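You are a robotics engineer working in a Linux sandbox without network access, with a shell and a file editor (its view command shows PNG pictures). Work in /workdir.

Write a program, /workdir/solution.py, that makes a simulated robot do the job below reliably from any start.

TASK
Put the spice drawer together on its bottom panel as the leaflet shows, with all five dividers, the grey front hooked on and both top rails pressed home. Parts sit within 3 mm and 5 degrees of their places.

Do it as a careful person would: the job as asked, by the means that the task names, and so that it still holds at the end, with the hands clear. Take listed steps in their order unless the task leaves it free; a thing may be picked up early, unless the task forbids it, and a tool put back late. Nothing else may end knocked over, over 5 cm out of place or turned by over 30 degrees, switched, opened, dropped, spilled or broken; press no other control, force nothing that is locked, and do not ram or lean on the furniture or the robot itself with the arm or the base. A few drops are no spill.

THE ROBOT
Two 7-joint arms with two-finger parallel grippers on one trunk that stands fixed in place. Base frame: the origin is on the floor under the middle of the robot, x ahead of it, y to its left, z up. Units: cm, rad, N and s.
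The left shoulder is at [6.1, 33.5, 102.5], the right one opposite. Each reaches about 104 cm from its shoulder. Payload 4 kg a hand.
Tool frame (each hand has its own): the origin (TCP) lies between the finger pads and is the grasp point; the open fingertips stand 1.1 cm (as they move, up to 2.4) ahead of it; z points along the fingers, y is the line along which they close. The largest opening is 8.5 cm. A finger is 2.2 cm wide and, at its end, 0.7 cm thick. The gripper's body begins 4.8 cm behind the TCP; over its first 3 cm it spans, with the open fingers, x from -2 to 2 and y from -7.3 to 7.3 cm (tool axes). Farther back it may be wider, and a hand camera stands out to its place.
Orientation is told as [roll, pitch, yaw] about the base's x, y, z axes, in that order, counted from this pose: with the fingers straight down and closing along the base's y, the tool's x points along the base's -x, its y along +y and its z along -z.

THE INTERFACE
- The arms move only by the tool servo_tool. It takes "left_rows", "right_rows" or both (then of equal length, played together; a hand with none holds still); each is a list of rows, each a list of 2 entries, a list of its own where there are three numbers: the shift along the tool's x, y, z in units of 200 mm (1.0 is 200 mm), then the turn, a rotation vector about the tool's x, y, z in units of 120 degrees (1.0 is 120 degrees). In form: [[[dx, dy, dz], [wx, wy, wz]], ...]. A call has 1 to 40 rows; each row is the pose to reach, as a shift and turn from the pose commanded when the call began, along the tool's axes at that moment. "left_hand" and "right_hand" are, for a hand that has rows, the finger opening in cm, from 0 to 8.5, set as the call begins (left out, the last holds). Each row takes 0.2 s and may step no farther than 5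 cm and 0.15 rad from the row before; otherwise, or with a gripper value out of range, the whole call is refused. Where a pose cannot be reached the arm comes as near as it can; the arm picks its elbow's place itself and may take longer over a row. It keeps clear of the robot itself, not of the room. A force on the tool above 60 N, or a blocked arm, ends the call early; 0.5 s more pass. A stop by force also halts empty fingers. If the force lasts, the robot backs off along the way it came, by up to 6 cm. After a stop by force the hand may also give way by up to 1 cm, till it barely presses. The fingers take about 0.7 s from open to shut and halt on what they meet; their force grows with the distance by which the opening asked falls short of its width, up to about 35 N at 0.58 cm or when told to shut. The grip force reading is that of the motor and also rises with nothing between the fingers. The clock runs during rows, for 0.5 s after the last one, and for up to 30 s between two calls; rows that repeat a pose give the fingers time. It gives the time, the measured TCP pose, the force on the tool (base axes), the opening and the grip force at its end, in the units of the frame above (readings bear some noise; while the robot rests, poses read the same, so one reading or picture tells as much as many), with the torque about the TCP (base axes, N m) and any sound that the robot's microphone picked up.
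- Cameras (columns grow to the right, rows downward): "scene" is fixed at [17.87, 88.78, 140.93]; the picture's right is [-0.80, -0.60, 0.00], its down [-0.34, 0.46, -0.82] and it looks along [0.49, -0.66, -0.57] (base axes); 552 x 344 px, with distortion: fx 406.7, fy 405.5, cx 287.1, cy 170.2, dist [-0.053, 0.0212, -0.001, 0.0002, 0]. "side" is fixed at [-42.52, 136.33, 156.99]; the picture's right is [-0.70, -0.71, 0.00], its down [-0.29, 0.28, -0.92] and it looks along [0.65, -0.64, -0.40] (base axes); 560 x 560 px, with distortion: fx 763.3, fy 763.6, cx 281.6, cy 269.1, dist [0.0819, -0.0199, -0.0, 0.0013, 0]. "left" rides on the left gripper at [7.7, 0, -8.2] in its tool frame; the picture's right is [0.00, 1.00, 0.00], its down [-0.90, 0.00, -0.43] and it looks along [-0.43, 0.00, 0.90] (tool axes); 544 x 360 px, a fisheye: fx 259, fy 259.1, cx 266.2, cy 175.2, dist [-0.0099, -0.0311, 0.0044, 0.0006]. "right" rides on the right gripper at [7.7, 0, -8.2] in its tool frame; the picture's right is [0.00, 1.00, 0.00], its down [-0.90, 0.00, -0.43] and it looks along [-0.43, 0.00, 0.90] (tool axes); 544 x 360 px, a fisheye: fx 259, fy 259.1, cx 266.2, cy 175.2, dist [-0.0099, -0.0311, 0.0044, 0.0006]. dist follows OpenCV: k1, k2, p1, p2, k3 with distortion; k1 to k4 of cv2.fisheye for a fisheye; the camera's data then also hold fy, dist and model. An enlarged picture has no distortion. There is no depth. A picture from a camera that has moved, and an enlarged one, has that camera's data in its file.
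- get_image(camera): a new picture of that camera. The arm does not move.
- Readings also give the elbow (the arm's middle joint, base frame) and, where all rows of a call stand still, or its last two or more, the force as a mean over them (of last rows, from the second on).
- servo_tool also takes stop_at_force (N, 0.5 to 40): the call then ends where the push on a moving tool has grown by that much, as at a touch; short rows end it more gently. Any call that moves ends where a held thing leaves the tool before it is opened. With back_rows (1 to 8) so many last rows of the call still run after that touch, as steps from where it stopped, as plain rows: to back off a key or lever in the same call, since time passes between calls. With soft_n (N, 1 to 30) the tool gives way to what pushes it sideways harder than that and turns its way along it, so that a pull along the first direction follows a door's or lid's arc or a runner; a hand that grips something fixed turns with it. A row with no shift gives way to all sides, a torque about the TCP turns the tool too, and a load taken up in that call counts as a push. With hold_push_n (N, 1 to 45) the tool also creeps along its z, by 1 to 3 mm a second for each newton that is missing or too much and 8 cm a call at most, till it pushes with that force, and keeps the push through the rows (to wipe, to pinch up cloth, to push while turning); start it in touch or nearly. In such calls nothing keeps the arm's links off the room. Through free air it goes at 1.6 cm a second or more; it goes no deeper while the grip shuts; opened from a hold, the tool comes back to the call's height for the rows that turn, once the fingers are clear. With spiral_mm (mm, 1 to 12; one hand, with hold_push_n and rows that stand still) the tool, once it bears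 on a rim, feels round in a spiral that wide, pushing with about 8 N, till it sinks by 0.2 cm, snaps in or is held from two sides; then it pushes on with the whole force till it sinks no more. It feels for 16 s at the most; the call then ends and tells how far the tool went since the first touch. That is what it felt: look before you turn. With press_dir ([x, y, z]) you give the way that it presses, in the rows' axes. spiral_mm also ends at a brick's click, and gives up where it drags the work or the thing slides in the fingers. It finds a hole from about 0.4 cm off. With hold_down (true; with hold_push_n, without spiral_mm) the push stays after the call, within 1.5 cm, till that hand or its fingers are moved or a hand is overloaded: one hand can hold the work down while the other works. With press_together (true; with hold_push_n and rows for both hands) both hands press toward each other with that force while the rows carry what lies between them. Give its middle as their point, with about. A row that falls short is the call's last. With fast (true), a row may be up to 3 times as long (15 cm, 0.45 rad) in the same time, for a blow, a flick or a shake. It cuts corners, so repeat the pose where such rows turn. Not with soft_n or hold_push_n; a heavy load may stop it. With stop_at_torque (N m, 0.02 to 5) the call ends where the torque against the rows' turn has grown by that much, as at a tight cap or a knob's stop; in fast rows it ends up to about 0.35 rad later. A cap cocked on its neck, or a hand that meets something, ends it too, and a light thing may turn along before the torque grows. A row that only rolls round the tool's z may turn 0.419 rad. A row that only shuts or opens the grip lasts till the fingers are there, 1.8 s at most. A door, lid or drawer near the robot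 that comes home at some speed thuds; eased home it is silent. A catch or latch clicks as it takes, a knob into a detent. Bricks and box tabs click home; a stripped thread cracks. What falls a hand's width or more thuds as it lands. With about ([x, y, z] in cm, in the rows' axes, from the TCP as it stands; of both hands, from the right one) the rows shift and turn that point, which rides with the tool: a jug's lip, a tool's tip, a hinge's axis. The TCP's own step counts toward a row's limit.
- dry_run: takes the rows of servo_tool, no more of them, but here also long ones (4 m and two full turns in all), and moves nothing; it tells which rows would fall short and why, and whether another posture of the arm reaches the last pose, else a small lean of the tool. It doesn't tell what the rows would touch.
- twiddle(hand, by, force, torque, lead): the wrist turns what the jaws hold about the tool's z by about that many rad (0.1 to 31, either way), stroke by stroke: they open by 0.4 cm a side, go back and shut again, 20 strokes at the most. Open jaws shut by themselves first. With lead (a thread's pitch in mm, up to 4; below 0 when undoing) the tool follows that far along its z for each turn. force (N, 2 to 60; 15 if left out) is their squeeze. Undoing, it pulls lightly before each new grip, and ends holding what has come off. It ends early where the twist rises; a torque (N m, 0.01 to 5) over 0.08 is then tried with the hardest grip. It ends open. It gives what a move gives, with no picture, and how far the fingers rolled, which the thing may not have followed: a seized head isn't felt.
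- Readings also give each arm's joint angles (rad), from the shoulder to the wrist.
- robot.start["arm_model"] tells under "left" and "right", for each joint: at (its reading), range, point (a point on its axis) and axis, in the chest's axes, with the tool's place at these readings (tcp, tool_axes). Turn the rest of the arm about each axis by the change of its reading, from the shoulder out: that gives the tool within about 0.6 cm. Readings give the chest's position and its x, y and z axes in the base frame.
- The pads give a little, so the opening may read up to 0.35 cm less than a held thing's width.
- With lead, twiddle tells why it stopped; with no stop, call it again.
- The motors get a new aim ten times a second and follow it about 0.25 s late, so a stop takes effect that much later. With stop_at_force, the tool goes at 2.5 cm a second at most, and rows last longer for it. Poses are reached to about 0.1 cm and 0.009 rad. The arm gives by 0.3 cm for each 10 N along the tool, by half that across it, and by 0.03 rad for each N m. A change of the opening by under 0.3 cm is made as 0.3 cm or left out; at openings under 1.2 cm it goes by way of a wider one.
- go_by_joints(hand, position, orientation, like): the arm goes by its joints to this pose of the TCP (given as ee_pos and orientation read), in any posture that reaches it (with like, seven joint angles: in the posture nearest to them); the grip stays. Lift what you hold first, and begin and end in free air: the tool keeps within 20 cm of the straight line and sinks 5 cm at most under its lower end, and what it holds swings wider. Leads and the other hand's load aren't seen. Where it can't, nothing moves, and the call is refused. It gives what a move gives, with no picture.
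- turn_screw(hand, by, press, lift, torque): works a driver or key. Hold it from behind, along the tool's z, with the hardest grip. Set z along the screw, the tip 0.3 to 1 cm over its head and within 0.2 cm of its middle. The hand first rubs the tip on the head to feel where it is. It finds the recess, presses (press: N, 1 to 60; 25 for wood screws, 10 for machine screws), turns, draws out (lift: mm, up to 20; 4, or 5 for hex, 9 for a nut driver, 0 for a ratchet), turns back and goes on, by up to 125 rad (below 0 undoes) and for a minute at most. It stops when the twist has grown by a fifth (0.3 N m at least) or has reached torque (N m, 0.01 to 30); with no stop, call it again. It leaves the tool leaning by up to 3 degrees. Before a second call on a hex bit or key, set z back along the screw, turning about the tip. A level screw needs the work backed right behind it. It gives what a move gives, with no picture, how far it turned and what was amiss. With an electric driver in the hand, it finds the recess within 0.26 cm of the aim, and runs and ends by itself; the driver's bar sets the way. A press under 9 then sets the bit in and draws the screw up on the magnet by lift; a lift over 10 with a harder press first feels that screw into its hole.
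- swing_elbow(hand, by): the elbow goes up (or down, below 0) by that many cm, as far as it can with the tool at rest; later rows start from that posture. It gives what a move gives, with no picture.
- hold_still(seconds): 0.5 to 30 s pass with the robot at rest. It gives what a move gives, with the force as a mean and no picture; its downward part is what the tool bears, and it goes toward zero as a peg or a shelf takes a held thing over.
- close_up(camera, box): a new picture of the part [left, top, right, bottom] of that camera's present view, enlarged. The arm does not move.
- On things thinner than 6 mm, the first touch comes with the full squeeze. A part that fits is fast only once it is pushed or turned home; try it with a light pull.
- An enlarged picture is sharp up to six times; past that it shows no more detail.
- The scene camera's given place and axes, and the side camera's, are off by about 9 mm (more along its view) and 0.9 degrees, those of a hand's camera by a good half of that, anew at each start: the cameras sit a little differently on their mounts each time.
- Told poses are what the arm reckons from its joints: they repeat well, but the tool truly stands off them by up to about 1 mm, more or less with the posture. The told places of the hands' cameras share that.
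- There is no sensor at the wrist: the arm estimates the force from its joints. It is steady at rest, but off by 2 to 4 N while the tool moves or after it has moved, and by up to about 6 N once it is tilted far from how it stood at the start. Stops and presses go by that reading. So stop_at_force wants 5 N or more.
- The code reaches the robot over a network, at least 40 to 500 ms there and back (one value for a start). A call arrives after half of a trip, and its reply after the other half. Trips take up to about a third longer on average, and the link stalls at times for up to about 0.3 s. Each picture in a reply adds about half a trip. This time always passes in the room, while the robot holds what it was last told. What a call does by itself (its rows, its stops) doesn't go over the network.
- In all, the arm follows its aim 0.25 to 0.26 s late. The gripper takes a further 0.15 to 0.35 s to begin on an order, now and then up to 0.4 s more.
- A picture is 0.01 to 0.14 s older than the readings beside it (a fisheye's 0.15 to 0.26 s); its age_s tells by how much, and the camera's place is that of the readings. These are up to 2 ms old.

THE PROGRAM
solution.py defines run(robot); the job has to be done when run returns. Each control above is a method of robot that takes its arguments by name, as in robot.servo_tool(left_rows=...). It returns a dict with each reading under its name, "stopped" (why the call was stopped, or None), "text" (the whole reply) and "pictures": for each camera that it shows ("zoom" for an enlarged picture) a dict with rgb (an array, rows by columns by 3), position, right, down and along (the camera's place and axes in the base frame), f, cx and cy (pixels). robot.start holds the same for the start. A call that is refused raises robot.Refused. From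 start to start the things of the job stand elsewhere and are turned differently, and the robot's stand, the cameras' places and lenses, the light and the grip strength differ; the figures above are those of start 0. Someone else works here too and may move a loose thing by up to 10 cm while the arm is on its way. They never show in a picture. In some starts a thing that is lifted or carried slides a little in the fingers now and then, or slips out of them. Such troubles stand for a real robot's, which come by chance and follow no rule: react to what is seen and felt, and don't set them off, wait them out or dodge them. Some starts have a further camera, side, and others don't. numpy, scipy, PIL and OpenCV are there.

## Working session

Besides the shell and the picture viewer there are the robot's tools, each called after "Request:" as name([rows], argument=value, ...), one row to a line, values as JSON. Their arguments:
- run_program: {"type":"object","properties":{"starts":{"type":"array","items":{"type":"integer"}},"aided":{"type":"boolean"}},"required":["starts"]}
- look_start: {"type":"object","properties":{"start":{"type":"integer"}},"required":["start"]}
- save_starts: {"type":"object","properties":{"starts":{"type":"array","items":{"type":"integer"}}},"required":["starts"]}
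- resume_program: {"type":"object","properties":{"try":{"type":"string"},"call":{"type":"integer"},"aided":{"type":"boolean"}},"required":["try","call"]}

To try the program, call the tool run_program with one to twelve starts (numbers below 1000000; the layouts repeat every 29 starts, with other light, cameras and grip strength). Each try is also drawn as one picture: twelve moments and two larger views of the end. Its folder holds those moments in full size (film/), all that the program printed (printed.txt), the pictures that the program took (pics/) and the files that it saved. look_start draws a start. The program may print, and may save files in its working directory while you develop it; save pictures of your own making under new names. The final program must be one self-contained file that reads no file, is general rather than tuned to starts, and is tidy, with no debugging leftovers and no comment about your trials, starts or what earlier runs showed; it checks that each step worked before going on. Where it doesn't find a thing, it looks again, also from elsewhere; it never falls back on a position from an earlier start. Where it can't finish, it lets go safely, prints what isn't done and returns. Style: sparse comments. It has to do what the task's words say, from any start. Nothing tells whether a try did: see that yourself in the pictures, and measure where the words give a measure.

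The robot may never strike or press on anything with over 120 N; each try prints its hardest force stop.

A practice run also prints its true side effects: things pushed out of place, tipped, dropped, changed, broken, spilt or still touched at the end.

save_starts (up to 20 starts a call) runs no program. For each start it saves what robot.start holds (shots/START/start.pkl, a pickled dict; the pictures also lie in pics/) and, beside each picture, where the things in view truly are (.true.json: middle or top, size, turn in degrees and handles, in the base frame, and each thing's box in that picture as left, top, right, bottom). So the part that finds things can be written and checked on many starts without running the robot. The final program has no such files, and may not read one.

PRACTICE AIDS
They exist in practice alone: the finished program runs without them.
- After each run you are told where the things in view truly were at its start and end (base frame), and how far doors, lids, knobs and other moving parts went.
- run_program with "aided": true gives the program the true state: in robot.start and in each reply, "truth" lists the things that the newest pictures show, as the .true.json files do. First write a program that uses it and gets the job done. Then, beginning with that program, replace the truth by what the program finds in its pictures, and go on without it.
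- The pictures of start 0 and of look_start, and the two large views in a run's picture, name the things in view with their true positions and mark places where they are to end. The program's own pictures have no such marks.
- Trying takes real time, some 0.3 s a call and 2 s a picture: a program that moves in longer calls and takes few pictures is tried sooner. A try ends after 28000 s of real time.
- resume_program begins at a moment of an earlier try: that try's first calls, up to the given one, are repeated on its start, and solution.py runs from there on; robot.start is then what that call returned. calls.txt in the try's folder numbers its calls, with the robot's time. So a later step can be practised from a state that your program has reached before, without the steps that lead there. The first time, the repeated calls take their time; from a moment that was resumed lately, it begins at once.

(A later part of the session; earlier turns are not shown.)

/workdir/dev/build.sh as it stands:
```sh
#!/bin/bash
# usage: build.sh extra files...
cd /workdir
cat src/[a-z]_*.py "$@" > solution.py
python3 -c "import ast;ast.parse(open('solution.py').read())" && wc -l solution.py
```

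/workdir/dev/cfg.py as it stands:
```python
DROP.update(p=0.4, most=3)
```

```bash
cd /workdir && cat src/e_find.py; cat dev/dbg.py
```

```text
# Ranges of the warmth (log of red over blue) and of the lightness of each part's top, counted from those of the bench.
MAPLE, WALNUT = ((0.17, 0.5), (0.0, 0.45)), ((0.45, 0.85), (-1.0, -0.22))
TINT = {"panel": MAPLE, "side": MAPLE, "end": MAPLE, "dark": WALNUT, "rail": WALNUT,
        "light": ((0.44, 0.88), (-0.18, 0.35)), "front": ((-0.06, 0.14), (0.1, 0.48))}


def tints(view):
    logs = np.log(view.rgb + 8)
    both = np.dstack([logs[..., 0] - logs[..., 2], logs.mean(-1)])
    greyish = (both[..., 1] > 4.2) & (np.abs(both[..., 0]) < 0.2)
    return both - (np.median(both[greyish], 0) if greyish.mean() > 0.05 else np.float32([0, 5.1]))


def tint_match(both, glare, kind):
    """How like the part's colour each pixel is. Where the picture is overexposed, it may read too low."""
    low, high = np.float32(TINT[kind]).T
    off = (both - np.clip(both, low, high)) / np.float32([0.05, 0.08])
    return np.exp(-0.5 * (np.where(glare[..., None], np.maximum(off, 0), off) ** 2).sum(-1))


def from_above(view, image, z, step, radius):
    """The image as it would look from above if all lay at height z, the part of it in sight, and its middle."""
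    middle = view.T[:2, 3] + 6 * view.T[:2, 2] - 4 * view.T[:2, 1]
    ticks = np.arange(-round(radius / step), round(radius / step) + 1) * step
    grid = np.dstack([*np.meshgrid(middle[0] + ticks, middle[1] + ticks), np.full((len(ticks),) * 2, z)])
    few = grid[::4, ::4]
    seen = view.sees(few.reshape(-1, 3)).reshape(few.shape[:2]).astype(np.float32)
    return view.sample(image, view.project(grid)), cv2.resize(seen, grid.shape[:2]), middle


def rectangles(view, kind, z, length, width, count):
    """Places (x, y, yaw) where the picture shows a level rectangle of this size and the part's tint at height z."""
    step = 0.2 if width < 10 else 0.4
    image, seen, middle = from_above(view, np.dstack([tints(view), view.rgb[..., 0]]), z, step, 38)
    image, glare = image[..., :2].copy(), image[..., 2] > 246
    dx, dy = (cv2.Sobel(image, cv2.CV_32F, *d) / 8 for d in ((1, 0), (0, 1)))
    power = (dx**2 + dy**2).sum(-1) + 0.025**2
    straight, diagonal = (dx**2 - dy**2).sum(-1) / power * seen, 2 * (dx * dy).sum(-1) / power * seen
    colour = tint_match(image, glare, kind) * seen + 0.5 * (1 - seen)
    size = image.shape[0]
    long, wide = round(length / step), max(1, round(width / step))
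    a, b = round(length / 2 / step), width / 2 / step
    found = []
    for yaw in np.arange(0, math.pi, 0.03):
        turn = cv2.getRotationMatrix2D(((size - 1) / 2,) * 2, math.degrees(yaw), 1)
        across = cv2.warpAffine(straight * math.cos(2 * yaw) + diagonal * math.sin(2 * yaw), turn, (size, size))
        hidden = 0.35 * (1 - cv2.warpAffine(seen, turn, (size, size)))
        lines = np.maximum(-across, hidden)
        flanks = cv2.dilate(cv2.blur(lines, (long - 3, 1)), np.ones((2, 1)))
        beyond = cv2.blur(lines, (round(1.2 / step), 1))
        tips = cv2.dilate(cv2.blur(np.maximum(across, hidden), (1, max(1, wide - 2))), np.ones((1, 3)))
        up, down, past = math.ceil(b), -math.floor(b), a + round(0.9 / step)
        score = np.minimum(np.roll(flanks, up, 0), np.roll(flanks, down, 0))
        score += 0.35 * (np.roll(tips, a, 1) + np.roll(tips, -a, 1))
        beyond = np.minimum(np.roll(beyond, round(b), 0), np.roll(beyond, -round(b), 0))
        score -= 0.15 * (np.roll(beyond, past, 1) + np.roll(beyond, -past, 1))
        score *= cv2.blur(cv2.warpAffine(colour, turn, (size, size)), (long - 3, max(1, wide - 2)))
        peaks = np.argwhere((score > 0.45) & (score == cv2.dilate(score, np.ones((5, 9)))))
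        for row, column in peaks:
            place = apply(flat(*middle, 0, yaw), np.array([column - (size - 1) / 2, row - (size - 1) / 2, 0]) * step)
            found.append((score[row, column], place[0], place[1], yaw))
    kept = []
    for _, x, y, yaw in sorted(found, reverse=True):
        offsets = [apply(inv(flat(k[0], k[1], 0, k[2])), (x, y, 0)) for k in kept]
        if not any(abs(d[0]) < 1.2 and abs(d[1]) < 0.5 + width / 4 and abs(math.sin(yaw - k[2])) < 0.2
                   for d, k in zip(offsets, kept)):
            kept.append((x, y, yaw))
        if len(kept) == count:
            break
    return kept


def top_only(shape, z):
    top = copy.copy(shape)
    keep = shape.points[:, 2] > z
    top.points, top.along, top.normals = shape.points[keep], shape.along[keep], shape.normals[keep]
    return top


def buried(kind, T, scene, margin=0.1):
    """Whether the middle plane of a part at T would lie within the bench, or within the margin of other bodies."""
    P = apply(T, [(x, 0, z * HEIGHT[kind]) for x in range(-10, 11) for z in (0.2, 0.5, 0.8)])
    inside = [P[:, 2] < BENCH + 0.1] + [b.shape.distance(apply(inv(b.T), P)) < margin for b in scene]
    return np.any(inside, 0).mean() > 0.4


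def standing(views, kind, floor, scene, count):
    """Upright parts of one kind with their undersides near the height floor, each with its score, best first."""
    shape = SHAPES[kind]
    outline = top_only(shape, HEIGHT[kind] - 0.8) if kind in ("side", "end", "dark", "light") else shape
    turns = {"side": (0, 2), "end": (0, 2), "front": (0, 2), "panel": (0, 1)}.get(kind, (0,))
    found = []
    for view in views:
        for x, y, yaw in rectangles(view, kind, floor + HEIGHT[kind], 2 * shape.hi[0], THICK[kind], count):
            for turn in turns:
                T = flat(x, y, floor, yaw + turn * math.pi / 2)
                if any(np.abs(twist(inv(T) @ b.T) * [1, 2, 0, 0, 0, 10]).max() < 0.5 for _, b in found):
                    continue
                body = Body(outline, [Node(T, (0.4, 0.3, 0.7 if kind == "panel" else 0.1, 0, 0, 0.02))], kind)
                near = [v for v in views if v is view or np.linalg.norm(v.T[:2, 3] - (x, y)) < 26]
                fit(near, [body], scene, widths=(0.5, 0.25, 0.1, 0.05) if kind == "panel" else (0.2, 0.1, 0.05))
                found.append((support(near, [body], scene), body))
                body.shape = shape
    return sorted(found, key=lambda f: -f[0])


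def distinct(ends, tolerance, count):
    """Which lines (pairs of complex ends, per view) are the first that run along no earlier one in any view."""
    kept, left = [], np.arange(len(ends))
    while len(left) and len(kept) < count:
        p, q = ends[left[0], :, :1], ends[left[0], :, 1:]
        kept.append(left[0])
        left = left[np.abs(((ends[left] - p) * np.abs(q - p) / (q - p)).imag).mean(2).min(1) > tolerance]
    return kept


class Overhead:
    """A view redrawn as from straight above, where straight edges are straight; and the ends of the long ones."""
    STEP, RADIUS, LENGTH = 0.125, 27, 18

    def __init__(self, view, z):
        image, seen, middle = from_above(view, np.log(view.rgb + 8), z, self.STEP, self.RADIUS)
        self.eye, self.corner = view.T[:3, 3], np.r_[middle - self.RADIUS, z]
        slope = cv2.Sobel(image, cv2.CV_32F, 1, 0) + 1j * cv2.Sobel(image, cv2.CV_32F, 0, 1)
        self.field = (slope**2).sum(-1) / ((np.abs(slope) ** 2).sum(-1) + 0.1) * seen
        size, long, found = len(image), round(self.LENGTH / self.STEP), []
        for yaw in np.arange(0, math.pi, 0.015):
            turn = cv2.getRotationMatrix2D((size // 2,) * 2, math.degrees(yaw), 1)
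            across = self.field.real * math.cos(2 * yaw) + self.field.imag * math.sin(2 * yaw)
            lines = cv2.blur(cv2.warpAffine(-across, turn, (size, size)), (long, 1))
            for row, column in np.argwhere((lines > 0.35) & (lines == cv2.dilate(lines, np.ones((3, long))))):
                ends = np.array([(column - size // 2 + s * long / 2, row - size // 2, 0) for s in SIGNS])
                found.append((-lines[row, column], apply(flat(*middle, z, yaw), ends * self.STEP)))
        ends = np.reshape([ends for _, ends in sorted(found, key=lambda f: f[0])], (-1, 2, 3))
        self.ends = ends[distinct(self.pixels(ends)[:, None], 3.5, 120)]

    def pixels(self, P):
        way = P - self.eye
        xy = (self.eye - self.corner)[:2] + way[..., :2] * (self.corner[2] - self.eye[2]) / way[..., 2:]
        return xy @ (1, 1j) / self.STEP

    def strength(self, P, along):
        """How clearly the picture shows an edge through each point in its direction, from -1 to 1."""
        at = self.pixels(P)
        rows, columns = (np.clip(v.round(), 0, len(self.field) - 1).astype(int) for v in (at.imag, at.real))
        return -(self.field[rows, columns] * np.exp(-2j * np.angle(self.pixels(P + 0.1 * along) - at))).real


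def loose_edges(overheads, scene, near):
    """The ends of straight edges that all views agree on, near a point and off the known bodies; best first."""
    lines = []
    for a, b in itertools.permutations(overheads, 2):
        planes = np.cross(b.ends[:, 0] - b.eye, b.ends[:, 1] - b.eye)
        reach = (planes @ (b.eye - a.eye)) / ((a.ends - a.eye) @ planes.T + 1e-9)
        ends = (a.eye + (a.ends - a.eye)[:, None] * reach.transpose(0, 2, 1)[..., None]).reshape(-1, 2, 3)
        heights, apart = ends[..., 2] - BENCH, np.linalg.norm((ends.mean(1) - near)[:, :2], axis=1)
        lines.append(ends[(heights.min(1) > -0.3) & (heights.max(1) < 15) & (np.ptp(heights, axis=1) < 10) & (apart < 20)])
    lines = np.concatenate(lines)
    P = np.linspace(lines[:, 0], lines[:, 1], 16, axis=1)
    clear = np.mean([o.strength(P, unit(lines[:, 1:] - lines[:, :1])) for o in overheads], (0, 2))
    lines = lines[np.argsort(-clear)[:(clear > 0.3).sum()]]
    lines = lines[distinct(np.stack([o.pixels(lines) for o in overheads], 1), 2.5, 100)]
    return [line for line in lines
            if all(b.shape.distance(apply(inv(b.T), np.linspace(*line, 12))).mean() > 0.35 for b in scene)]


def boards_along(overheads, shape, line, lengthwise):
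    """The likeliest pose of a plain board that has the line as one of its long edges."""
    x = unit(line[1] - line[0]) * np.sign((line[1] - line[0]) @ lengthwise)
    y = unit(np.cross((0, 0, 1), x))
    slack = max(shape.hi[0] - np.linalg.norm(line[1] - line[0]) / 2, 0) + 0.6
    rolls = np.array([frame(line.mean(0), np.c_[x, y, np.cross(x, y)]) @ pose(rotvec=(roll, 0, 0)) @ pose((0, s, 0))
                      for roll in np.arange(0, 2 * math.pi, 0.06) for s in (shape.lo[1], shape.hi[1])])

    def scores(T, axis):
        some, total, count = shape.along[:, axis] > 0, 0, 1e-6
        P, D, N0, N1 = (v[some] @ T[:, :3, :3].transpose(0, 2, 1)
                        for v in (shape.points, shape.along, *shape.normals.transpose(1, 0, 2)))
        P = P + T[:, None, :3, 3]
        for o in overheads:
            seen = np.maximum(*((N * unit(o.eye - P)).sum(-1) for N in (N0, N1))) > 0.1
            total, count = total + (o.strength(P, D) * seen).sum(1), count + seen.sum(1)
        return total / count

    T = np.array([T @ pose((s, 0, 0)) for T in rolls[np.argsort(-scores(rolls, 0))[:24]]
                  for s in np.arange(-slack, slack, 0.2)])
    score = scores(T, 0) + 0.7 * scores(T, 2) + 0.2 * scores(T, 1)
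    return score.max(), T[score.argmax()]


def fallen(views, kind, scene, lost, guesses):
    """The pose of a part that was dropped at the pose lost and may lie any way up, or None."""
    shape, t = SHAPES[kind], THICK[kind] / 2
    plain = Shape([span(around(0, shape.hi[0]), (-t, t), (0, HEIGHT[kind]))], step=1.2)
    overheads = [Overhead(view, BENCH + 4) for view in views]
    boards = [boards_along(overheads, plain, line, lost[:3, 0]) for line in loose_edges(overheads, scene, lost[:3, 3])]
    eye = np.mean([o.eye for o in overheads], 0)
    boards = [pose(nearer * unit(eye - T[:3, 3])) @ T for rank, (_, T) in enumerate(sorted(boards, key=lambda b: -b[0]))
              for nearer in ((0, 0.6, -0.6) if rank < 4 else (0,))]
    boards = [T for T in boards if not buried(kind, T, scene)][:16]
    fits = [(15, None)]
    for start, weight in [(T, 2) for T in guesses] + [(T, 1) for T in boards]:
        ways_up = [start, start @ pose((0, 0, HEIGHT[kind]), (math.pi, 0, 0))][:3 - weight]
        scores, evidence = [], []
        for T in ways_up:
            body = Body(shape, [Node(T, (0.3, 0.3, 0.3, 0.1 / weight**3, 0.03, 0.03))])
            fit(views, [body], scene)
            if not buried(kind, body.T, scene):
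                like = np.concatenate([[]] + [e.likeness() for e in read_edges(views, [body], scene, 0.25)])
                scores.append(weight * len(like) * (support(views, [body], scene) - 0.72))
                evidence.append(((like - 0.4).sum(), body.T))
        if scores:
            fits.append((max(scores), max(evidence, key=lambda e: e[0])[1]))
    return max(fits, key=lambda f: f[0])[1]


def refit(views, part, scene):
    """Follows a standing part that may have been nudged."""
    node, start = part.chain[0], part.T
    fits = [(0.78, start)]
    for shift in (0, 0.4, -0.4, 0.8, -0.8):
        node.T = start @ pose((0, shift, 0))
        node.loosen((0.3, 0.3, 0.05, 0.03, 0.01, 0.02))
        fit(views, [part], scene)
        fits.append((support(views, [part], scene), node.T))
        if fits[-1][0] > 0.88:
            break
    node.T = max(fits, key=lambda f: f[0])[1]


# ---------------- development only ----------------
import pickle, time, traceback, os, sys
np.set_printoptions(precision=3, suppress=True, linewidth=220, legacy='1.25')
_KIND = {'drawer bottom': 'panel', 'drawer side': 'side', 'drawer end': 'end', 'dark divider': 'dark', 'light divider': 'light', 'walnut top rail': 'rail', 'grey shaker front': 'front'}
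_OUT = [sys.stdout]
def log(*a):
    print(*a, file=_OUT[0], flush=True)

def _pack(reply):
    r = dict(reply)
    r['pictures'] = {k: {**p, 'rgb': cv2.imencode('.png', np.asarray(p['rgb'], np.uint8), [cv2.IMWRITE_PNG_COMPRESSION, 1])[1]} for k, p in (reply.get('pictures') or {}).items()}
    return r

def _unpack(r):
    r = dict(r)
    r['pictures'] = {k: {**p, 'rgb': cv2.imdecode(p['rgb'], 1)} for k, p in r['pictures'].items()}
    return r

def read_log(path):
    out = []
    with open(path, 'rb') as f:
        while True:
            try: out.append(pickle.load(f))
            except (EOFError, pickle.UnpicklingError): return out

class EndOfLog(BaseException):
    pass

class Recorder:
    def __init__(self, robot, replay=None, upto=10**9, record=True):
        self.robot, self.n = robot, 0
        self.Refused = robot.Refused if robot else type('Refused', (Exception,), {})
        self.past = read_log(replay)[:upto + 1] if replay else []
        self.start = _unpack(self.past[0][2]) if replay else robot.start
        self.file = open('log.pkl', 'wb') if record else None
        self.truth = []
        self.write('start', {}, self.start)
    def write(self, name, args, reply):
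        if self.file:
            pickle.dump((name, args, _pack(reply) if isinstance(reply, dict) else reply), self.file); self.file.flush()
        if isinstance(reply, dict):
            self.t = reply.get('t', getattr(self, 't', 0))
            if reply.get('truth') and reply.get('pictures'): self.truth = reply['truth']
            heard = [l for l in reply['text'].splitlines() if l.startswith('heard') or l.startswith(('left hand', 'right hand'))]
            if heard or (reply['stopped'] and 'as much as was asked' not in reply['stopped']):
                log(f"    !! call {self.n} {name}: {reply['stopped']} {heard}")
    def __getattr__(self, name):
        def call(**args):
            self.n += 1
            if self.n < len(self.past):
                was, _, reply = self.past[self.n]
                if was != name: raise EndOfLog(f'replay diverged at {self.n}: {was} vs {name}')
                reply = _unpack(reply) if isinstance(reply, dict) else reply
            elif self.robot is None:
                raise EndOfLog('end of log')
            else:
                try: reply = getattr(self.robot, name)(**args)
                except self.Refused as e: reply = str(e)
            self.write(name, args, reply)
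            if isinstance(reply, str):
                log('    !! refused', name, reply); raise self.Refused(reply)
            return reply
        return call

def _pose(T):
    return f'{T[:3, 3].round(1)} x{T[:3, 0].round(2)} up{T[:3, 2].round(2)}'

def _desc(a):
    if isinstance(a, Arm): return a.hand
    if isinstance(a, Body): return f"{a.kind}@{a.T[:3, 3].round(2)}/{math.degrees(yaw_of(a.T)):.1f}"
    if isinstance(a, Move): return f"{a.arm.hand} {_desc(a.part)} -> {_desc(a.goal)} cost {a.cost:.1f} G {a.grasp[:3, 3].round(1)} tilt {math.acos(-a.grasp[2, 2]):.2f}"
    if isinstance(a, np.ndarray) and a.shape == (4, 4) and a[2, 2] < 0.99: return f'{a[:3, 3].round(1)} z{a[:3, 2].round(2)}'
    if isinstance(a, list) and len(a) > 8: return f'[{len(a)}]'
    if isinstance(a, np.ndarray) and a.shape == (4, 4): return f"{a[:3, 3].round(2)}/{math.degrees(yaw_of(a)):.1f}"
    if isinstance(a, (list, tuple)): return '(' + ','.join(_desc(x) for x in a) + ')'
    if isinstance(a, View): return 'view'
    if callable(a): return a.__name__
    if isinstance(a, float): return f'{a:.3f}'
    return str(a)

def _trace(cls, name, extra=None, before=False):
    f = getattr(cls, name, None)
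    if f is None: return
    def g(self, *a, **k):
        R = self.arms[0].robot
        n0 = R.n
        head = f"{name}({', '.join(_desc(x) for x in a)})"
        if before: log(f"[{R.n} t={R.t:.0f}] {head} ...")
        try:
            r = f(self, *a, **k)
        except Trouble as e:
            log(f"  [{n0}-{R.n}] {head} RAISED {type(e).__name__}: {e}"); raise
        if not before or r is not None or extra:
            log(f"  [{n0}-{R.n}] {head} -> {_desc(r)} {extra(self, *a) if extra else ''}")
        return r
    setattr(cls, name, g)

def _true(job, kinds=None, near=None):
    out = []
    for t in job.arms[0].robot.truth:
        k = _KIND.get(t['name'])
        if k and (kinds is None or k in kinds) and (near is None or np.hypot(*(np.array(t['centre'][:2]) - near[:2])) < 2.5):
            out.append(f"{k}{t['centre']}/{t['yaw']:.0f}/t{t['tilt']}/z{t['foot_top_z']}")
    return ' '.join(out)

MM = np.array([10, 10, 10, 1000, 1000, 1000])
def _hold(job, arm, *a):
    p = arm.load
    return f"hold {(twist(inv(p.first_hold) @ arm.hold) * MM).round(1)} base {(twist(inv(job.base.prior) @ job.base.T) * MM)[[0,1,2,5]].round(1)}"
def _state(job, arm, *a):
    return f"F {arm.read('ft_force')} M {arm.read('torque')} w {arm.opening}"

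_trace(Job, 'fit_next', before=True)
_trace(Job, 'make_room', before=True)
_trace(Job, 'put_back', before=True)
_trace(Job, 'find_drawer', lambda j: f"{_desc(j.panel)} true {_true(j, ['panel'])}")
_trace(Job, 'calibrate', lambda j, a: f"{twist(inv(a.told_mount) @ a.mount.T)} {_desc(j.panel)}")
_trace(Job, 'view_of')
_trace(Job, 'plan')
_trace(Job, 'confirm', lambda j, p, v: f"{_desc(p)} {support([v], [p], j.scene):.2f} true {_true(j, [p.kind], p.T[:3, 3])}")
_trace(Job, 'take')
_trace(Job, 'close_on', lambda j, a, p, G, *r: f"off {(twist(a.hold @ G) * MM).round(1)} " + _state(j, a))
_trace(Job, 'sight', _hold)
_trace(Job, 'settle', lambda j, a, g: (twist(inv(g) @ a.T @ a.load.chain[1].T) * MM).round(1))
_trace(Job, 'sink', lambda j, a, g, *r: f"miss {(twist(inv(g) @ a.T @ a.hold) * MM).round(1)} " + _state(j, a))
_trace(Job, 'enter', lambda j, a, s: f"miss {(twist(inv(j.target(a.load.kind, s)) @ a.T @ a.hold) * MM).round(1)} " + _state(j, a))
_trace(Job, 'slide')
_trace(Job, 'measure_hold', lambda j, a, v: f"{[round(support([x], [a.load], j.scene), 2) for x in v]} {a.load.T[:3, 3].round(2)} true {_true(j, [a.load.kind], a.load.T[:3, 3])}")
_trace(Job, 'seek', lambda j, p: f"{_pose(p.T)} true {_true(j, [p.kind])}")
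_trace(Job, 'pick_up')
_trace(Job, 'approach')
_trace(Job, 'hand_over', before=True)
_trace(Job, 'retrieve', before=True)
_trace(Job, 'locate')
_trace(Job, 'push', _state)
_trace(Job, 'check', lambda j, a, p, *r: f"{(twist(inv(j.base.T @ p.seat) @ p.T) * MM).round(1) if p.seat is not None else _pose(p.T)} true {_true(j, [p.kind], p.T[:3, 3])} {_true(j, ['panel'])}")
_search = Job.search
def _logged_search(self, kinds, *a):
    had = list(self.loose)
    try: _search(self, kinds, *a)
    finally:
        if had != self.loose: log('  found', _desc([b for b in self.loose if b not in had]))
Job.search = _logged_search
_standing = standing
def standing(views, kind, *a):
    r = _standing(views, kind, *a)
    log('      cand', kind, ' '.join(f"{s:.2f}@{b.T[0,3]:.0f},{b.T[1,3]:.0f}/{math.degrees(yaw_of(b.T)):.0f}" for s, b in r[:6]))
    return r

_run = run
RESUME = None
def run(robot):
    _OUT[0] = open('trace.txt', 'w')
    R = Recorder(robot, *(RESUME or ()))
    try: _run(R)
    except Exception: log(traceback.format_exc()); print(traceback.format_exc()[-600:])
    print('calls', R.n, 't', R.t)
```

```bash
cd /workdir && dev/build.sh dev/dbg.py dev/drop.py dev/cfg.py && cp -r src dev/src_028
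```

```text
1976 solution.py
```

Request:
run_program(starts=[142,144,145,148], aided=true)

```text
start 142: the program ran to its end; ended at 496 s after 265 calls; force stops 0; side effects: none; picture: runs/028_start142/film.png
truly, at the start (base frame, cm): drawer bottom middle [57.9, 29.8, 75.2], turned -98.0 degrees; drawer side middle [54.7, 61.0, 78.0], turned -98.0 degrees; drawer end middle [54.1, 56.7, 77.6], turned 82.0 degrees; dark divider middle [56.6, 7.6, 77.3], turned -98.0 degrees; drawer side middle [53.5, 52.4, 78.0], turned 82.0 degrees; drawer end middle [53.0, 48.0, 77.6], turned -98.0 degrees; dark divider middle [55.5, 0.3, 77.3], turned -98.0 degrees; light divider middle [57.1, 11.3, 77.3], turned -98.0 degrees; light divider middle [56.1, 4.0, 77.3], turned -98.0 degrees; light divider middle [55.0, -3.4, 77.3], turned -98.0 degrees; grey shaker front middle [66.1, 78.4, 78.4], turned 112.0 degrees; walnut top rail middle [67.4, -10.1, 74.6], turned -91.0 degrees; walnut top rail middle [59.1, -16.4, 74.6], turned 76.0 degrees; divider rack middle [56.1, 4.0, 75.1], turned -98.0 degrees; board rack middle [53.8, 54.5, 75.1], turned -98.0 degrees; drawer leaflet middle [86.2, 25.9, 87.3], turned -82.0 degrees
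truly, at the end (base frame, cm): drawer bottom middle [58.0, 29.8, 75.2], turned -98.0 degrees; drawer side middle [59.5, 41.0, 78.4], turned -98.0 degrees; drawer end middle [55.8, 11.3, 80.4], turned -92.0 degrees; dark divider middle [56.6, 7.6, 77.3], turned -98.0 degrees; drawer side middle [56.4, 18.6, 78.4], turned 82.0 degrees; drawer end middle [55.8, 27.7, 75.8], turned 24.0 degrees; dark divider middle [55.5, 0.3, 77.3], turned -98.0 degrees; light divider middle [57.1, 11.3, 77.3], turned -98.0 degrees; light divider middle [56.1, 4.0, 77.3], turned -98.0 degrees; light divider middle [55.0, -3.4, 77.3], turned -98.0 degrees; grey shaker front middle [66.1, 78.4, 78.4], turned 112.0 degrees; walnut top rail middle [67.4, -10.1, 74.6], turned -91.0 degrees; walnut top rail middle [59.1, -16.4, 74.6], turned 76.0 degrees; maple clamping caul middle [60.2, -53.3, 90.4], turned 89.0 degrees; maple clamping caul middle [67.1, -53.7, 90.4], turned 89.0 degrees; maple clamping caul middle [73.5, -53.8, 90.4], turned 93.0 degrees
Trying again: the side slipped out of the left hand.
DROP end 4/20
Trying again: the end slipped out of the left hand.
Looking again: the end slipped out of the left hand.
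DROP end 17/24
Trying again: the end slipped out of the left hand.
Not done: the left arm did not arrive (left hand out of reach, approached as far as the arm can: row 1 (row 1: joint 6 at its end (1 is at the shoulder); short by 1.4 cm and 0.035 rad)). Still to fit: 2 end, 2 dark, 3 light, 1 front, 2 rail.
calls 265 t 496.4

start 144: the program ran to its end; ended at 1003 s after 468 calls; force stops 0; side effects: dr front on the floor; picture: runs/028_start144/film.png
truly, at the start (base frame, cm): drawer bottom middle [68.6, 32.2, 75.2], turned -104.0 degrees; drawer side middle [68.8, 63.9, 78.0], turned -85.0 degrees; drawer end middle [69.1, 59.6, 77.6], turned 95.0 degrees; dark divider middle [64.6, 9.1, 77.3], turned -93.0 degrees; drawer side middle [69.5, 55.3, 78.0], turned 95.0 degrees; drawer end middle [69.8, 50.9, 77.6], turned -85.0 degrees; dark divider middle [64.2, 1.8, 77.3], turned -93.0 degrees; light divider middle [64.8, 12.8, 77.3], turned -93.0 degrees; light divider middle [64.4, 5.4, 77.3], turned -93.0 degrees; light divider middle [64.0, -1.9, 77.3], turned -93.0 degrees; grey shaker front middle [79.0, 78.2, 78.4], turned 87.0 degrees; walnut top rail middle [70.4, -8.3, 74.6], turned -90.0 degrees; walnut top rail middle [62.9, -16.1, 74.6], turned -108.0 degrees; divider rack middle [64.4, 5.4, 75.1], turned -93.0 degrees; maple clamping caul middle [70.2, -53.3, 90.4], turned 89.0 degrees
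truly, at the end (base frame, cm): drawer bottom middle [66.0, 32.2, 75.2], turned -105.0 degrees; drawer side middle [68.9, 43.2, 78.4], turned -105.0 degrees; drawer end middle [76.5, 29.4, 78.0], turned 165.0 degrees; dark divider middle [66.9, 35.7, 77.7], turned -105.0 degrees; drawer side middle [63.1, 21.2, 78.4], turned 75.0 degrees; drawer end middle [55.5, 35.0, 78.0], turned -15.0 degrees; dark divider middle [65.1, 28.7, 77.7], turned -105.0 degrees; light divider middle [60.8, 33.6, 77.7], turned -15.0 degrees; light divider middle [66.0, 32.2, 77.7], turned -15.0 degrees; light divider middle [71.2, 30.8, 77.7], turned -15.0 degrees; grey shaker front middle [60.8, 54.9, 2.6], turned 117.0 degrees; walnut top rail middle [70.4, -8.3, 74.6], turned -90.0 degrees; walnut top rail middle [62.9, -16.1, 74.6], turned -108.0 degrees; maple clamping caul middle [70.2, -53.3, 90.4], turned 89.0 degrees; maple clamping caul middle [77.1, -53.7, 90.4], turned 89.0 degrees; board rack middle [69.3, 57.4, 75.1], turned -86.0 degrees
DROP end 13/18
Trying again: the end slipped out of the left hand.
DROP dark 3/14
Trying again: the dark slipped out of the left hand.
Trying again: the light slipped out of the left hand.
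DROP front 19/26
Trying again: the front slipped out of the left hand.
Not done: the dropped front was not found. Still to fit: 1 front, 2 rail.
calls 468 t 1002.7

start 145: the program ran to its end; ended at 2589 s after 1656 calls; force stops 0; side effects: none; picture: runs/028_start145/film.png
truly, at the start (base frame, cm): drawer bottom middle [71.1, 12.6, 75.2], turned -91.0 degrees; drawer side middle [74.6, 47.0, 78.0], turned -93.0 degrees; drawer end middle [74.4, 42.7, 77.6], turned 87.0 degrees; dark divider middle [73.5, -8.3, 77.3], turned -89.0 degrees; drawer side middle [74.3, 38.3, 78.0], turned 87.0 degrees; drawer end middle [74.1, 34.0, 77.6], turned -93.0 degrees; dark divider middle [73.6, -15.7, 77.3], turned -89.0 degrees; light divider middle [73.5, -4.6, 77.3], turned -89.0 degrees; light divider middle [73.5, -12.0, 77.3], turned -89.0 degrees; light divider middle [73.6, -19.4, 77.3], turned -89.0 degrees; grey shaker front middle [74.2, 61.1, 78.4], turned -100.0 degrees; walnut top rail middle [77.9, -24.5, 74.6], turned -92.0 degrees; walnut top rail middle [78.9, -29.7, 74.6], turned -92.0 degrees; maple clamping caul middle [75.2, -68.3, 90.4], turned 89.0 degrees; maple clamping caul middle [82.1, -68.7, 90.4], turned 89.0 degrees; divider rack middle [73.5, -12.0, 75.1], turned -89.0 degrees
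truly, at the end (base frame, cm): drawer bottom middle [64.5, 12.5, 75.2], turned -90.0 degrees; drawer side middle [64.5, 23.9, 78.4], turned -90.0 degrees; drawer end middle [53.6, 12.6, 78.0], turned 0.0 degrees; dark divider middle [64.5, 16.1, 77.7], turned -90.0 degrees; drawer side middle [64.4, 1.1, 78.4], turned 89.0 degrees; drawer end middle [75.4, 12.5, 78.0], turned 180.0 degrees; dark divider middle [64.5, 8.9, 77.7], turned -90.0 degrees; light divider middle [64.5, 12.5, 77.7], turned 180.0 degrees; light divider middle [69.9, 12.5, 77.7], turned 180.0 degrees; light divider middle [59.1, 12.6, 77.7], turned 0.0 degrees; grey shaker front middle [51.1, 12.7, 78.5], turned 0.0 degrees; walnut top rail middle [64.5, 23.9, 81.5], turned -90.0 degrees; walnut top rail middle [64.4, 1.1, 81.5], turned -90.0 degrees; maple clamping caul middle [75.2, -68.3, 90.4], turned 89.0 degrees; board rack middle [74.4, 40.5, 75.1], turned -93.0 degrees; maple clamping caul middle [82.1, -68.7, 90.4], turned 89.0 degrees
DROP side 9/16
Trying again: the side slipped out of the left hand.
Trying again: the left arm did not arrive (left hand out of reach, approached as far as the arm can: row 1 (row 1: joint 6, 7 at its end (1 is at the shoulder); short by 0.4 cm and 0.07 rad)).
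Trying again: the left arm did not arrive (left hand out of reach, approached as far as the arm can: row 3 (row 3: joint 6 at its end (1 is at the shoulder); short by 2.5 cm and 0.0 rad)).
DROP end 2/22
Trying again: the end slipped out of the left hand.
DROP dark 4/14
Trying again: the dark slipped out of the left hand.
Looking again: the fingers did not close on the rail.
Trying again: the rail slid in the fingers.
Trying again: the rail does not go in.
Trying again: the rail slid in the fingers.
Trying again: the rail does not go in.
Trying again: the rail does not go in.
Trying again: the rail does not go in.
The drawer is assembled.
calls 1656 t 2588.8

start 148: the program ran to its end; ended at 1349 s after 640 calls; force stops 0; side effects: none; picture: runs/028_start148/film.png
truly, at the start (base frame, cm): drawer bottom middle [66.7, 29.0, 75.2], turned 176.0 degrees; drawer side middle [71.2, 59.5, 78.0], turned -87.0 degrees; drawer end middle [71.4, 55.1, 77.6], turned 93.0 degrees; dark divider middle [71.8, 4.2, 77.3], turned -94.0 degrees; drawer side middle [71.6, 50.8, 78.0], turned 93.0 degrees; drawer end middle [71.8, 46.4, 77.6], turned -87.0 degrees; dark divider middle [71.2, -3.2, 77.3], turned -94.0 degrees; light divider middle [72.1, 7.9, 77.3], turned -94.0 degrees; light divider middle [71.5, 0.5, 77.3], turned -94.0 degrees; light divider middle [70.9, -6.9, 77.3], turned -94.0 degrees; grey shaker front middle [82.2, 74.0, 78.4], turned -73.0 degrees; walnut top rail middle [77.6, -14.4, 74.6], turned -94.0 degrees; walnut top rail middle [73.5, -19.9, 74.6], turned -85.0 degrees
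truly, at the end (base frame, cm): drawer bottom middle [63.6, 27.7, 75.2], turned 177.0 degrees; drawer side middle [75.0, 27.0, 78.4], turned 177.0 degrees; drawer end middle [63.1, 16.8, 78.0], turned 87.0 degrees; dark divider middle [67.3, 27.4, 77.7], turned 177.0 degrees; drawer side middle [52.3, 28.3, 78.4], turned -3.0 degrees; drawer end middle [64.3, 38.6, 78.0], turned -93.0 degrees; dark divider middle [60.1, 27.9, 77.7], turned -3.0 degrees; light divider middle [63.7, 27.7, 77.7], turned -93.0 degrees; light divider middle [63.4, 22.3, 77.7], turned -93.0 degrees; light divider middle [64.0, 33.1, 77.7], turned -93.0 degrees; grey shaker front middle [64.6, 41.0, 78.5], turned -93.0 degrees; walnut top rail middle [75.0, 27.0, 81.5], turned 177.0 degrees; walnut top rail middle [52.3, 28.3, 81.5], turned -3.0 degrees; maple clamping caul middle [70.2, -58.3, 90.4], turned 89.0 degrees; maple clamping caul middle [77.1, -58.7, 90.4], turned 89.0 degrees; board rack middle [71.5, 52.3, 75.1], turned -85.0 degrees
DROP side 17/22
Trying again: the side slipped out of the left hand.
Looking again: the end is not where it was.
Looking again: the dark is not where it was.
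DROP dark 17/22
Trying again: the dark slipped out of the left hand.
Looking again: the fingers met something on their way to the dark.
Looking again: the light is not where it was.
DROP light 18/21
Trying again: the light slipped out of the left hand.
The drawer is assembled.
calls 640 t 1348.7
```

```bash
cd /workdir && grep -E 'DROP|seek|pick_up|hand_over|RAISED|!!|retrieve|approach' runs/028_start142/trace.txt | cut -c1-330
```

```text
    !! call 46 servo_tool: stopped in row 5 (left hand): the held thing left the tool; the commanded pose is now the measured one []
[49 t=105] retrieve(side@[54.07 45.16 84.58]/-7.1) ...
  [49-57] seek(side@[54.07 45.16 84.58]/-7.1) -> None [55.3 50.5 76.4] x[ 0.99 -0.16  0.  ] up[-0.06 -0.35  0.94] true side[54.7, 61.0, 78.0]/-98/t0/z[74.8, 81.2] side[55.1, 49.4, 79.4]/81/t21/z[76.2, 82.6]
  [58-64] approach(left, side@[55.3  50.53 76.43]/-8.9, [0.  0.  7.5] z[ 0.  0. -1.], 2.900) -> None 
  [57-65] pick_up(side@[55.3  50.53 76.43]/-8.9, [15]) -> (left,[0.  0.  7.5] z[ 0.  0. -1.]) 
[65 t=145] hand_over(left, [15]) ...
  [71-78] approach(right, side@[55.48  9.18 96.36]/-30.3, [ 6.4 -0.2  2.8] z[ 0.  1. -0.], 7.200) -> None 
    !! call 82 servo_tool: None ['left hand out of reach, approached as far as the arm can: row 2 (row 2: joint 6 at its end (1 is at the shoulder); short by 0.9 cm and 0.0 rad)']
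  [65-85] hand_over(left, [15]) -> (right,[ 6.4 -0.2  2.8] z[ 0.  1. -0.]) 
[85 t=179] hand_over(right, [15]) ...
  [99-105] approach(left, side@[55.01  8.28 97.11]/-29.5, [-0.7  0.   5.6] z[ 0.52  0.   -0.85], 2.900) -> None 
  [85-111] hand_over(right, [15]) -> (left,[-0.7  0.   5.6] z[ 0.52  0.   -0.85]) 
  [49-111] retrieve(side@[54.07 45.16 84.58]/-7.1) -> left side@[54.96  8.29 97.06]/-29.5 -> [56.5  18.65 75.21]/-7.5 cost 2.0 G [-0.7  0.   5.6] tilt 0.55 
  DROP end at [52.17 45.59 84.5 ]/-174.6 row 4/20
    !! call 187 servo_tool: None ['heard: thud']
[191 t=343] retrieve(end@[51.05 42.06 84.52]/-155.1) ...
  [191-199] seek(end@[51.05 42.06 84.52]/-155.1) -> None [53.2 45.4 76.9] x[-0.98 -0.21  0.  ] up[-0.21  0.98  0.01] true end[54.1, 56.6, 77.6]/83/t0/z[74.8, 80.4] end[52.6, 48.2, 76.8]/-85/t90/z[76.2, 77.4]
  [200-206] approach(left, end@[53.19 45.43 76.86]/-167.9, [-3.2  0.2  2.8] z[ 0. -1.  0.], 6.100) -> None 
  [199-207] pick_up(end@[53.19 45.43 76.86]/-167.9, [20]) -> (left,[-3.2  0.2  2.8] z[ 0. -1.  0.]) 
[207 t=377] hand_over(left, [20]) ...
    !! call 208 servo_tool: stopped in row 15 (left hand): the held thing left the tool; the commanded pose is now the measured one ['heard: thud']
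  [207-208] hand_over(left, [20]) RAISED Slipped: the end slipped out of the left hand
  DROP end at [57.92 30.35 84.57]/77.1 row 17/24
[222 t=403] retrieve(end@[58.12 28.48 84.49]/82.4) ...
  [222-231] seek(end@[58.12 28.48 84.49]/82.4) -> None [58.  28.8 78.8] x[ 0.15  0.95 -0.27] up[-0.99  0.15 -0.02] true end[55.2, 29.2, 78.7]/-98/t90/z[75.2, 82.3] end[55.8, 27.7, 75.8]/30/t90/z[75.2, 76.4]
  [232-238] approach(left, end@[57.96 28.82 78.8 ]/81.1, [ 0.  -0.2  2.8] z[ 0.  1. -0.], 7.200) -> None 
  [231-239] pick_up(end@[57.96 28.82 78.8 ]/81.1, [20]) -> (left,[ 0.  -0.2  2.8] z[ 0.  1. -0.]) 
[239 t=440] hand_over(left, [20]) ...
  [245-251] approach(right, end@[ 54.9    8.36 101.09]/-30.1, [ 6.4  -0.   -0.06]/-180.0, 2.800) -> None 
    !! call 256 servo_tool: None ['left hand out of reach, approached as far as the arm can: row 1 (row 1: joint 6 at its end (1 is at the shoulder); short by 1.4 cm and 0.035 rad)']
  [239-256] hand_over(left, [20]) RAISED Trouble: the left arm did not arrive (left hand out of reach, approached as far as the arm can: row 1 (row 1: joint 6 at its end (1 is at the shoulder); short by 1.4 cm and 0.035 rad))
  [222-256] retrieve(end@[58.12 28.48 84.49]/82.4) RAISED Trouble: the left arm did not arrive (left hand out of reach, approached as far as the arm can: row 1 (row 1: joint 6 at its end (1 is at the shoulder); short by 1.4 cm and 0.035 rad))
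  [222-256] fit_next(end) RAISED Trouble: the left arm did not arrive (left hand out of reach, approached as far as the arm can: row 1 (row 1: joint 6 at its end (1 is at the shoulder); short by 1.4 cm and 0.035 rad))
```

```bash
cd /workdir && grep -E 'DROP|seek|pick_up|hand_over|RAISED|!!|retrieve|approach|fit_next' runs/028_start145/trace.txt | cut -c1-300
```

```text
[40 t=90] fit_next(side) ...
[73 t=141] fit_next(side) ...
  DROP side at [67.24 12.07 84.57]/-1.4 row 9/16
[90 t=169] fit_next(side) ...
[90 t=169] retrieve(side@[64.26  0.94 84.57]/-0.5) ...
  [90-98] seek(side@[64.26  0.94 84.57]/-0.5) -> None [64.3 -0.2 74.5] x[ 1.   -0.02  0.01] up[-0.02 -0.75  0.66] true side[64.4, 23.7, 78.4]/-90/t0/z[75.2, 81.6] side[64.3, -2.6, 76.7]/92/t43/z[73.9, 79.5]
  [100-108] approach(right, side@[64.29 -0.21 74.5 ]/-1.0, [-6.4  0.   5.7] z[ 0.  0. -1.], 2.900) -> None 
  [98-109] pick_up(side@[64.29 -0.21 74.5 ]/-1.0, [10]) -> (right,[-6.4  0.   5.7] z[ 0.  0. -1.]) 
[109 t=211] hand_over(right, [10]) ...
    !! call 114 servo_tool: None ['left hand out of reach, approached as far as the arm can: row 3 (row 3: joint 6, 7 at its end (1 is at the shoulder); short by 1.1 cm and 0.017 rad)']
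    !! call 116 servo_tool: None ['left hand out of reach, approached as far as the arm can: row 1 (row 1: joint 6, 7 at its end (1 is at the shoulder); short by 0.4 cm and 0.07 rad)']
    !! call 119 servo_tool: None ['left hand out of reach, approached as far as the arm can: row 1 (row 1: joint 6, 7 at its end (1 is at the shoulder); short by 0.6 cm and 0.017 rad)']
    !! call 120 servo_tool: None ['left hand out of reach, approached as far as the arm can: row 1 (row 1: joint 6, 7 at its end (1 is at the shoulder); short by 3.0 cm and 0.0 rad)']
    !! call 127 servo_tool: None ['left hand out of reach, approached as far as the arm can: row 3 (row 3: joint 6 at its end (1 is at the shoulder); short by 2.5 cm and 0.0 rad)']
    !! call 130 servo_tool: None ['left hand out of reach, approached as far as the arm can: row 1 (row 1: joint 6 at its end (1 is at the shoulder); short by 1.2 cm and 0.0 rad)']
    !! call 131 servo_tool: None ['left hand out of reach, approached as far as the arm can: row 1 (row 1: joint 6 at its end (1 is at the shoulder); short by 2.2 cm and 0.035 rad)']
  [140-147] approach(left, side@[55.89  3.48 99.16]/5.6, [ 0.   -0.   -0.06]/0.0, 2.900) -> None 
  [109-152] hand_over(right, [10]) -> (left,[ 0.   -0.   -0.06]/0.0) 
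[152 t=302] hand_over(left, [10]) ...
  [159-165] approach(right, side@[ 55.03  -8.38 100.96]/-150.9, [ 6.4 -0.2  2.8] z[ 0.  1. -0.], 7.200) -> None 
  [152-171] hand_over(left, [10]) -> (right,[ 6.4 -0.2  2.8] z[ 0.  1. -0.]) 
[171 t=336] hand_over(right, [10]) ...
  [177-186] approach(left, side@[54.97  8.49 96.97]/-29.9, [-0.8  0.   5.6] z[ 0.64  0.   -0.76], 2.900) -> None 
  [171-192] hand_over(right, [10]) -> (left,[-0.8  0.   5.6] z[ 0.64  0.   -0.76]) 
  [90-192] retrieve(side@[64.26  0.94 84.57]/-0.5) -> left side@[54.89  8.39 96.9 ]/-29.7 -> [64.3   0.96 75.19]/-0.7 cost 0.1 G [-0.8  0.   5.6] tilt 0.70 
[220 t=410] fit_next(end) ...
[257 t=470] fit_next(end) ...
  DROP end at [74.23 42.66 84.5 ]/-3.4 row 2/22
[273 t=492] fit_next(end) ...
[273 t=492] retrieve(end@[70.49 36.96 84.53]/-19.5) ...
  [273-281] seek(end@[70.49 36.96 84.53]/-19.5) -> None [75.  41.6 76.1] x[ 0.99 -0.17  0.  ] up[-0. -0.  1.] true end[74.9, 41.7, 79.0]/81/t0/z[76.2, 81.8] end[75.3, 12.5, 78.0]/-180/t0/z[75.2, 80.8]
  [282-288] approach(left, end@[74.97 41.62 76.11]/-9.6, [-0.7  0.   5.6] z[ 0.52  0.   -0.85], 2.800) -> None 
  [281-289] pick_up(end@[74.97 41.62 76.11]/-9.6, [10]) -> (left,[-0.7  0.   5.6] z[ 0.52  0.   -0.85]) 
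  [273-289] retrieve(end@[70.49 36.96 84.53]/-19.5) -> left end@[74.88 41.65 76.21]/-9.7 -> [53.29 12.39 75.21]/-90.4 cost 0.0 G [-0.7  0.   5.6] tilt 0.55 
[320 t=572] fit_next(dark) ...
  DROP dark at [70.93 -2.46 84.49]/0.4 row 4/14
[336 t=596] fit_next(dark) ...
[336 t=596] retrieve(dark@[67.71  6.66 84.42]/-0.0) ...
  [336-345] seek(dark@[67.71  6.66 84.42]/-0.0) -> None [67.6  3.9 78.9] x[0.95 0.08 0.3 ] up[-0.07  1.   -0.06] true dark[67.5, 6.4, 78.8]/-180/t92/z[75.2, 82.4] dark[73.6, -16.0, 77.3]/-89/t0/z[74.8, 79.8]
  [346-354] approach(left, dark@[67.64  3.92 78.93]/5.1, [3.2 0.  2.5] z[ 0.  1. -0.], 6.600) -> None 
  [345-355] pick_up(dark@[67.64  3.92 78.93]/5.1, [20]) -> (left,[3.2 0.  2.5] z[ 0.  1. -0.]) 
[355 t=630] hand_over(left, [20]) ...
  [361-367] approach(right, dark@[58.13 11.23 98.84]/119.6, [-3.3  0.   5. ] z[ 0.64  0.   -0.76], 2.200) -> None 
  [355-372] hand_over(left, [20]) -> (right,[-3.3  0.   5. ] z[ 0.64  0.   -0.76]) 
  [336-372] retrieve(dark@[67.71  6.66 84.42]/-0.0) -> right dark@[58.26 11.25 98.85]/119.5 -> [64.46 16.04 75.21]/-0.4 cost 0.8 G [-3.3  0.   5. ] tilt 0.70 
[403 t=715] fit_next(dark) ...
[440 t=771] fit_next(light) ...
[479 t=841] fit_next(light) ...
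[515 t=901] fit_next(light) ...
[545 t=962] fit_next(front) ...
[577 t=1017] fit_next(rail) ...
    !! call 618 servo_tool: None ['heard: snap']
[624 t=1090] fit_next(rail) ...
  [628-631] close_on(right, rail@[ 78.84 -29.78  74.  ]/177.7, [0.7 0.  2.8] z[-0.52  0.   -0.85], (0.200,0.200,0.030,0.005,0.003,0.020), 0.750) RAISED Trouble: the fingers did not close on the rail
[636 t=1110] fit_next(rail) ...
  [652-777] enter(right, [-0.   11.35  6.8 ]/0.0) RAISED Slipped: the rail slid in the fingers
[791 t=1322] fit_next(rail) ...
  [806-940] enter(right, [ 0.   11.35  6.8 ]/0.0) RAISED Trouble: the rail does not go in
[956 t=1548] fit_next(rail) ...
  [972-1031] enter(right, [ 0.   11.35  6.8 ]/-0.0) RAISED Slipped: the rail slid in the fingers
[1048 t=1674] fit_next(rail) ...
  [1062-1199] enter(right, [ 0.   11.35  6.8 ]/0.0) RAISED Trouble: the rail does not go in
[1226 t=1930] fit_next(rail) ...
  [1243-1390] enter(right, [ 0.   11.35  6.8 ]/0.0) RAISED Trouble: the rail does not go in
[1407 t=2187] fit_next(rail) ...
  [1422-1559] enter(right, [ 0.   11.35  6.8 ]/0.0) RAISED Trouble: the rail does not go in
    !! call 1564 servo_tool: stopped in row 10 (right hand): the held thing left the tool; the commanded pose is now the measured one []
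  [1559-1564] put_back(right) RAISED Slipped: the rail slipped out of the right hand
[1567 t=2412] fit_next(rail) ...
[1567 t=2412] retrieve(rail@[ 81.12 -28.9   86.34]/177.3) ...
  [1567-1575] seek(rail@[ 81.12 -28.9   86.34]/177.3) -> None [ 77.5 -24.2  74.8] x[-1.   -0.    0.01] up[-0.  1.  0.] true rail[64.5, 23.8, 81.5]/-90/t0/z[80.8, 82.1] rail[77.4, -23.5, 74.6]/90/t90/z[74.0, 75.3]
  [1576-1582] approach(right, rail@[ 77.49 -24.16  74.82]/-179.9, [6.4 1.9 0.6] z[ 0. -1.  0.], 1.770) -> None 
  [1575-1583] pick_up(rail@[ 77.49 -24.16  74.82]/-179.9, [10]) -> (right,[6.4 1.9 0.6] z[ 0. -1.  0.]) 
[1583 t=2445] hand_over(right, [10]) ...
  [1589-1595] approach(left, rail@[56.29  0.   99.73]/-29.4, [-3.2 -0.7  0.6] z[ 0.  1. -0.], 2.870) -> None 
  [1583-1600] hand_over(right, [10]) -> (left,[-3.2 -0.7  0.6] z[ 0.  1. -0.]) 
[1600 t=2480] hand_over(left, [10]) ...
  [1604-1610] approach(right, rail@[55.94  0.25 98.37]/-120.2, [3.3 0.  2.7] z[-0.64  0.   -0.76], 2.900) -> None 
  [1600-1616] hand_over(left, [10]) -> (right,[3.3 0.  2.7] z[-0.64  0.   -0.76]) 
  [1567-1616] retrieve(rail@[ 81.12 -28.9   86.34]/177.3) -> right rail@[55.82  0.31 98.34]/-120.2 -> [64.45  1.15 80.81]/179.3 cost 2.9 G [3.3 0.  2.7] tilt 0.70 
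    !! call 1645 servo_tool: None ['heard: snap']
```

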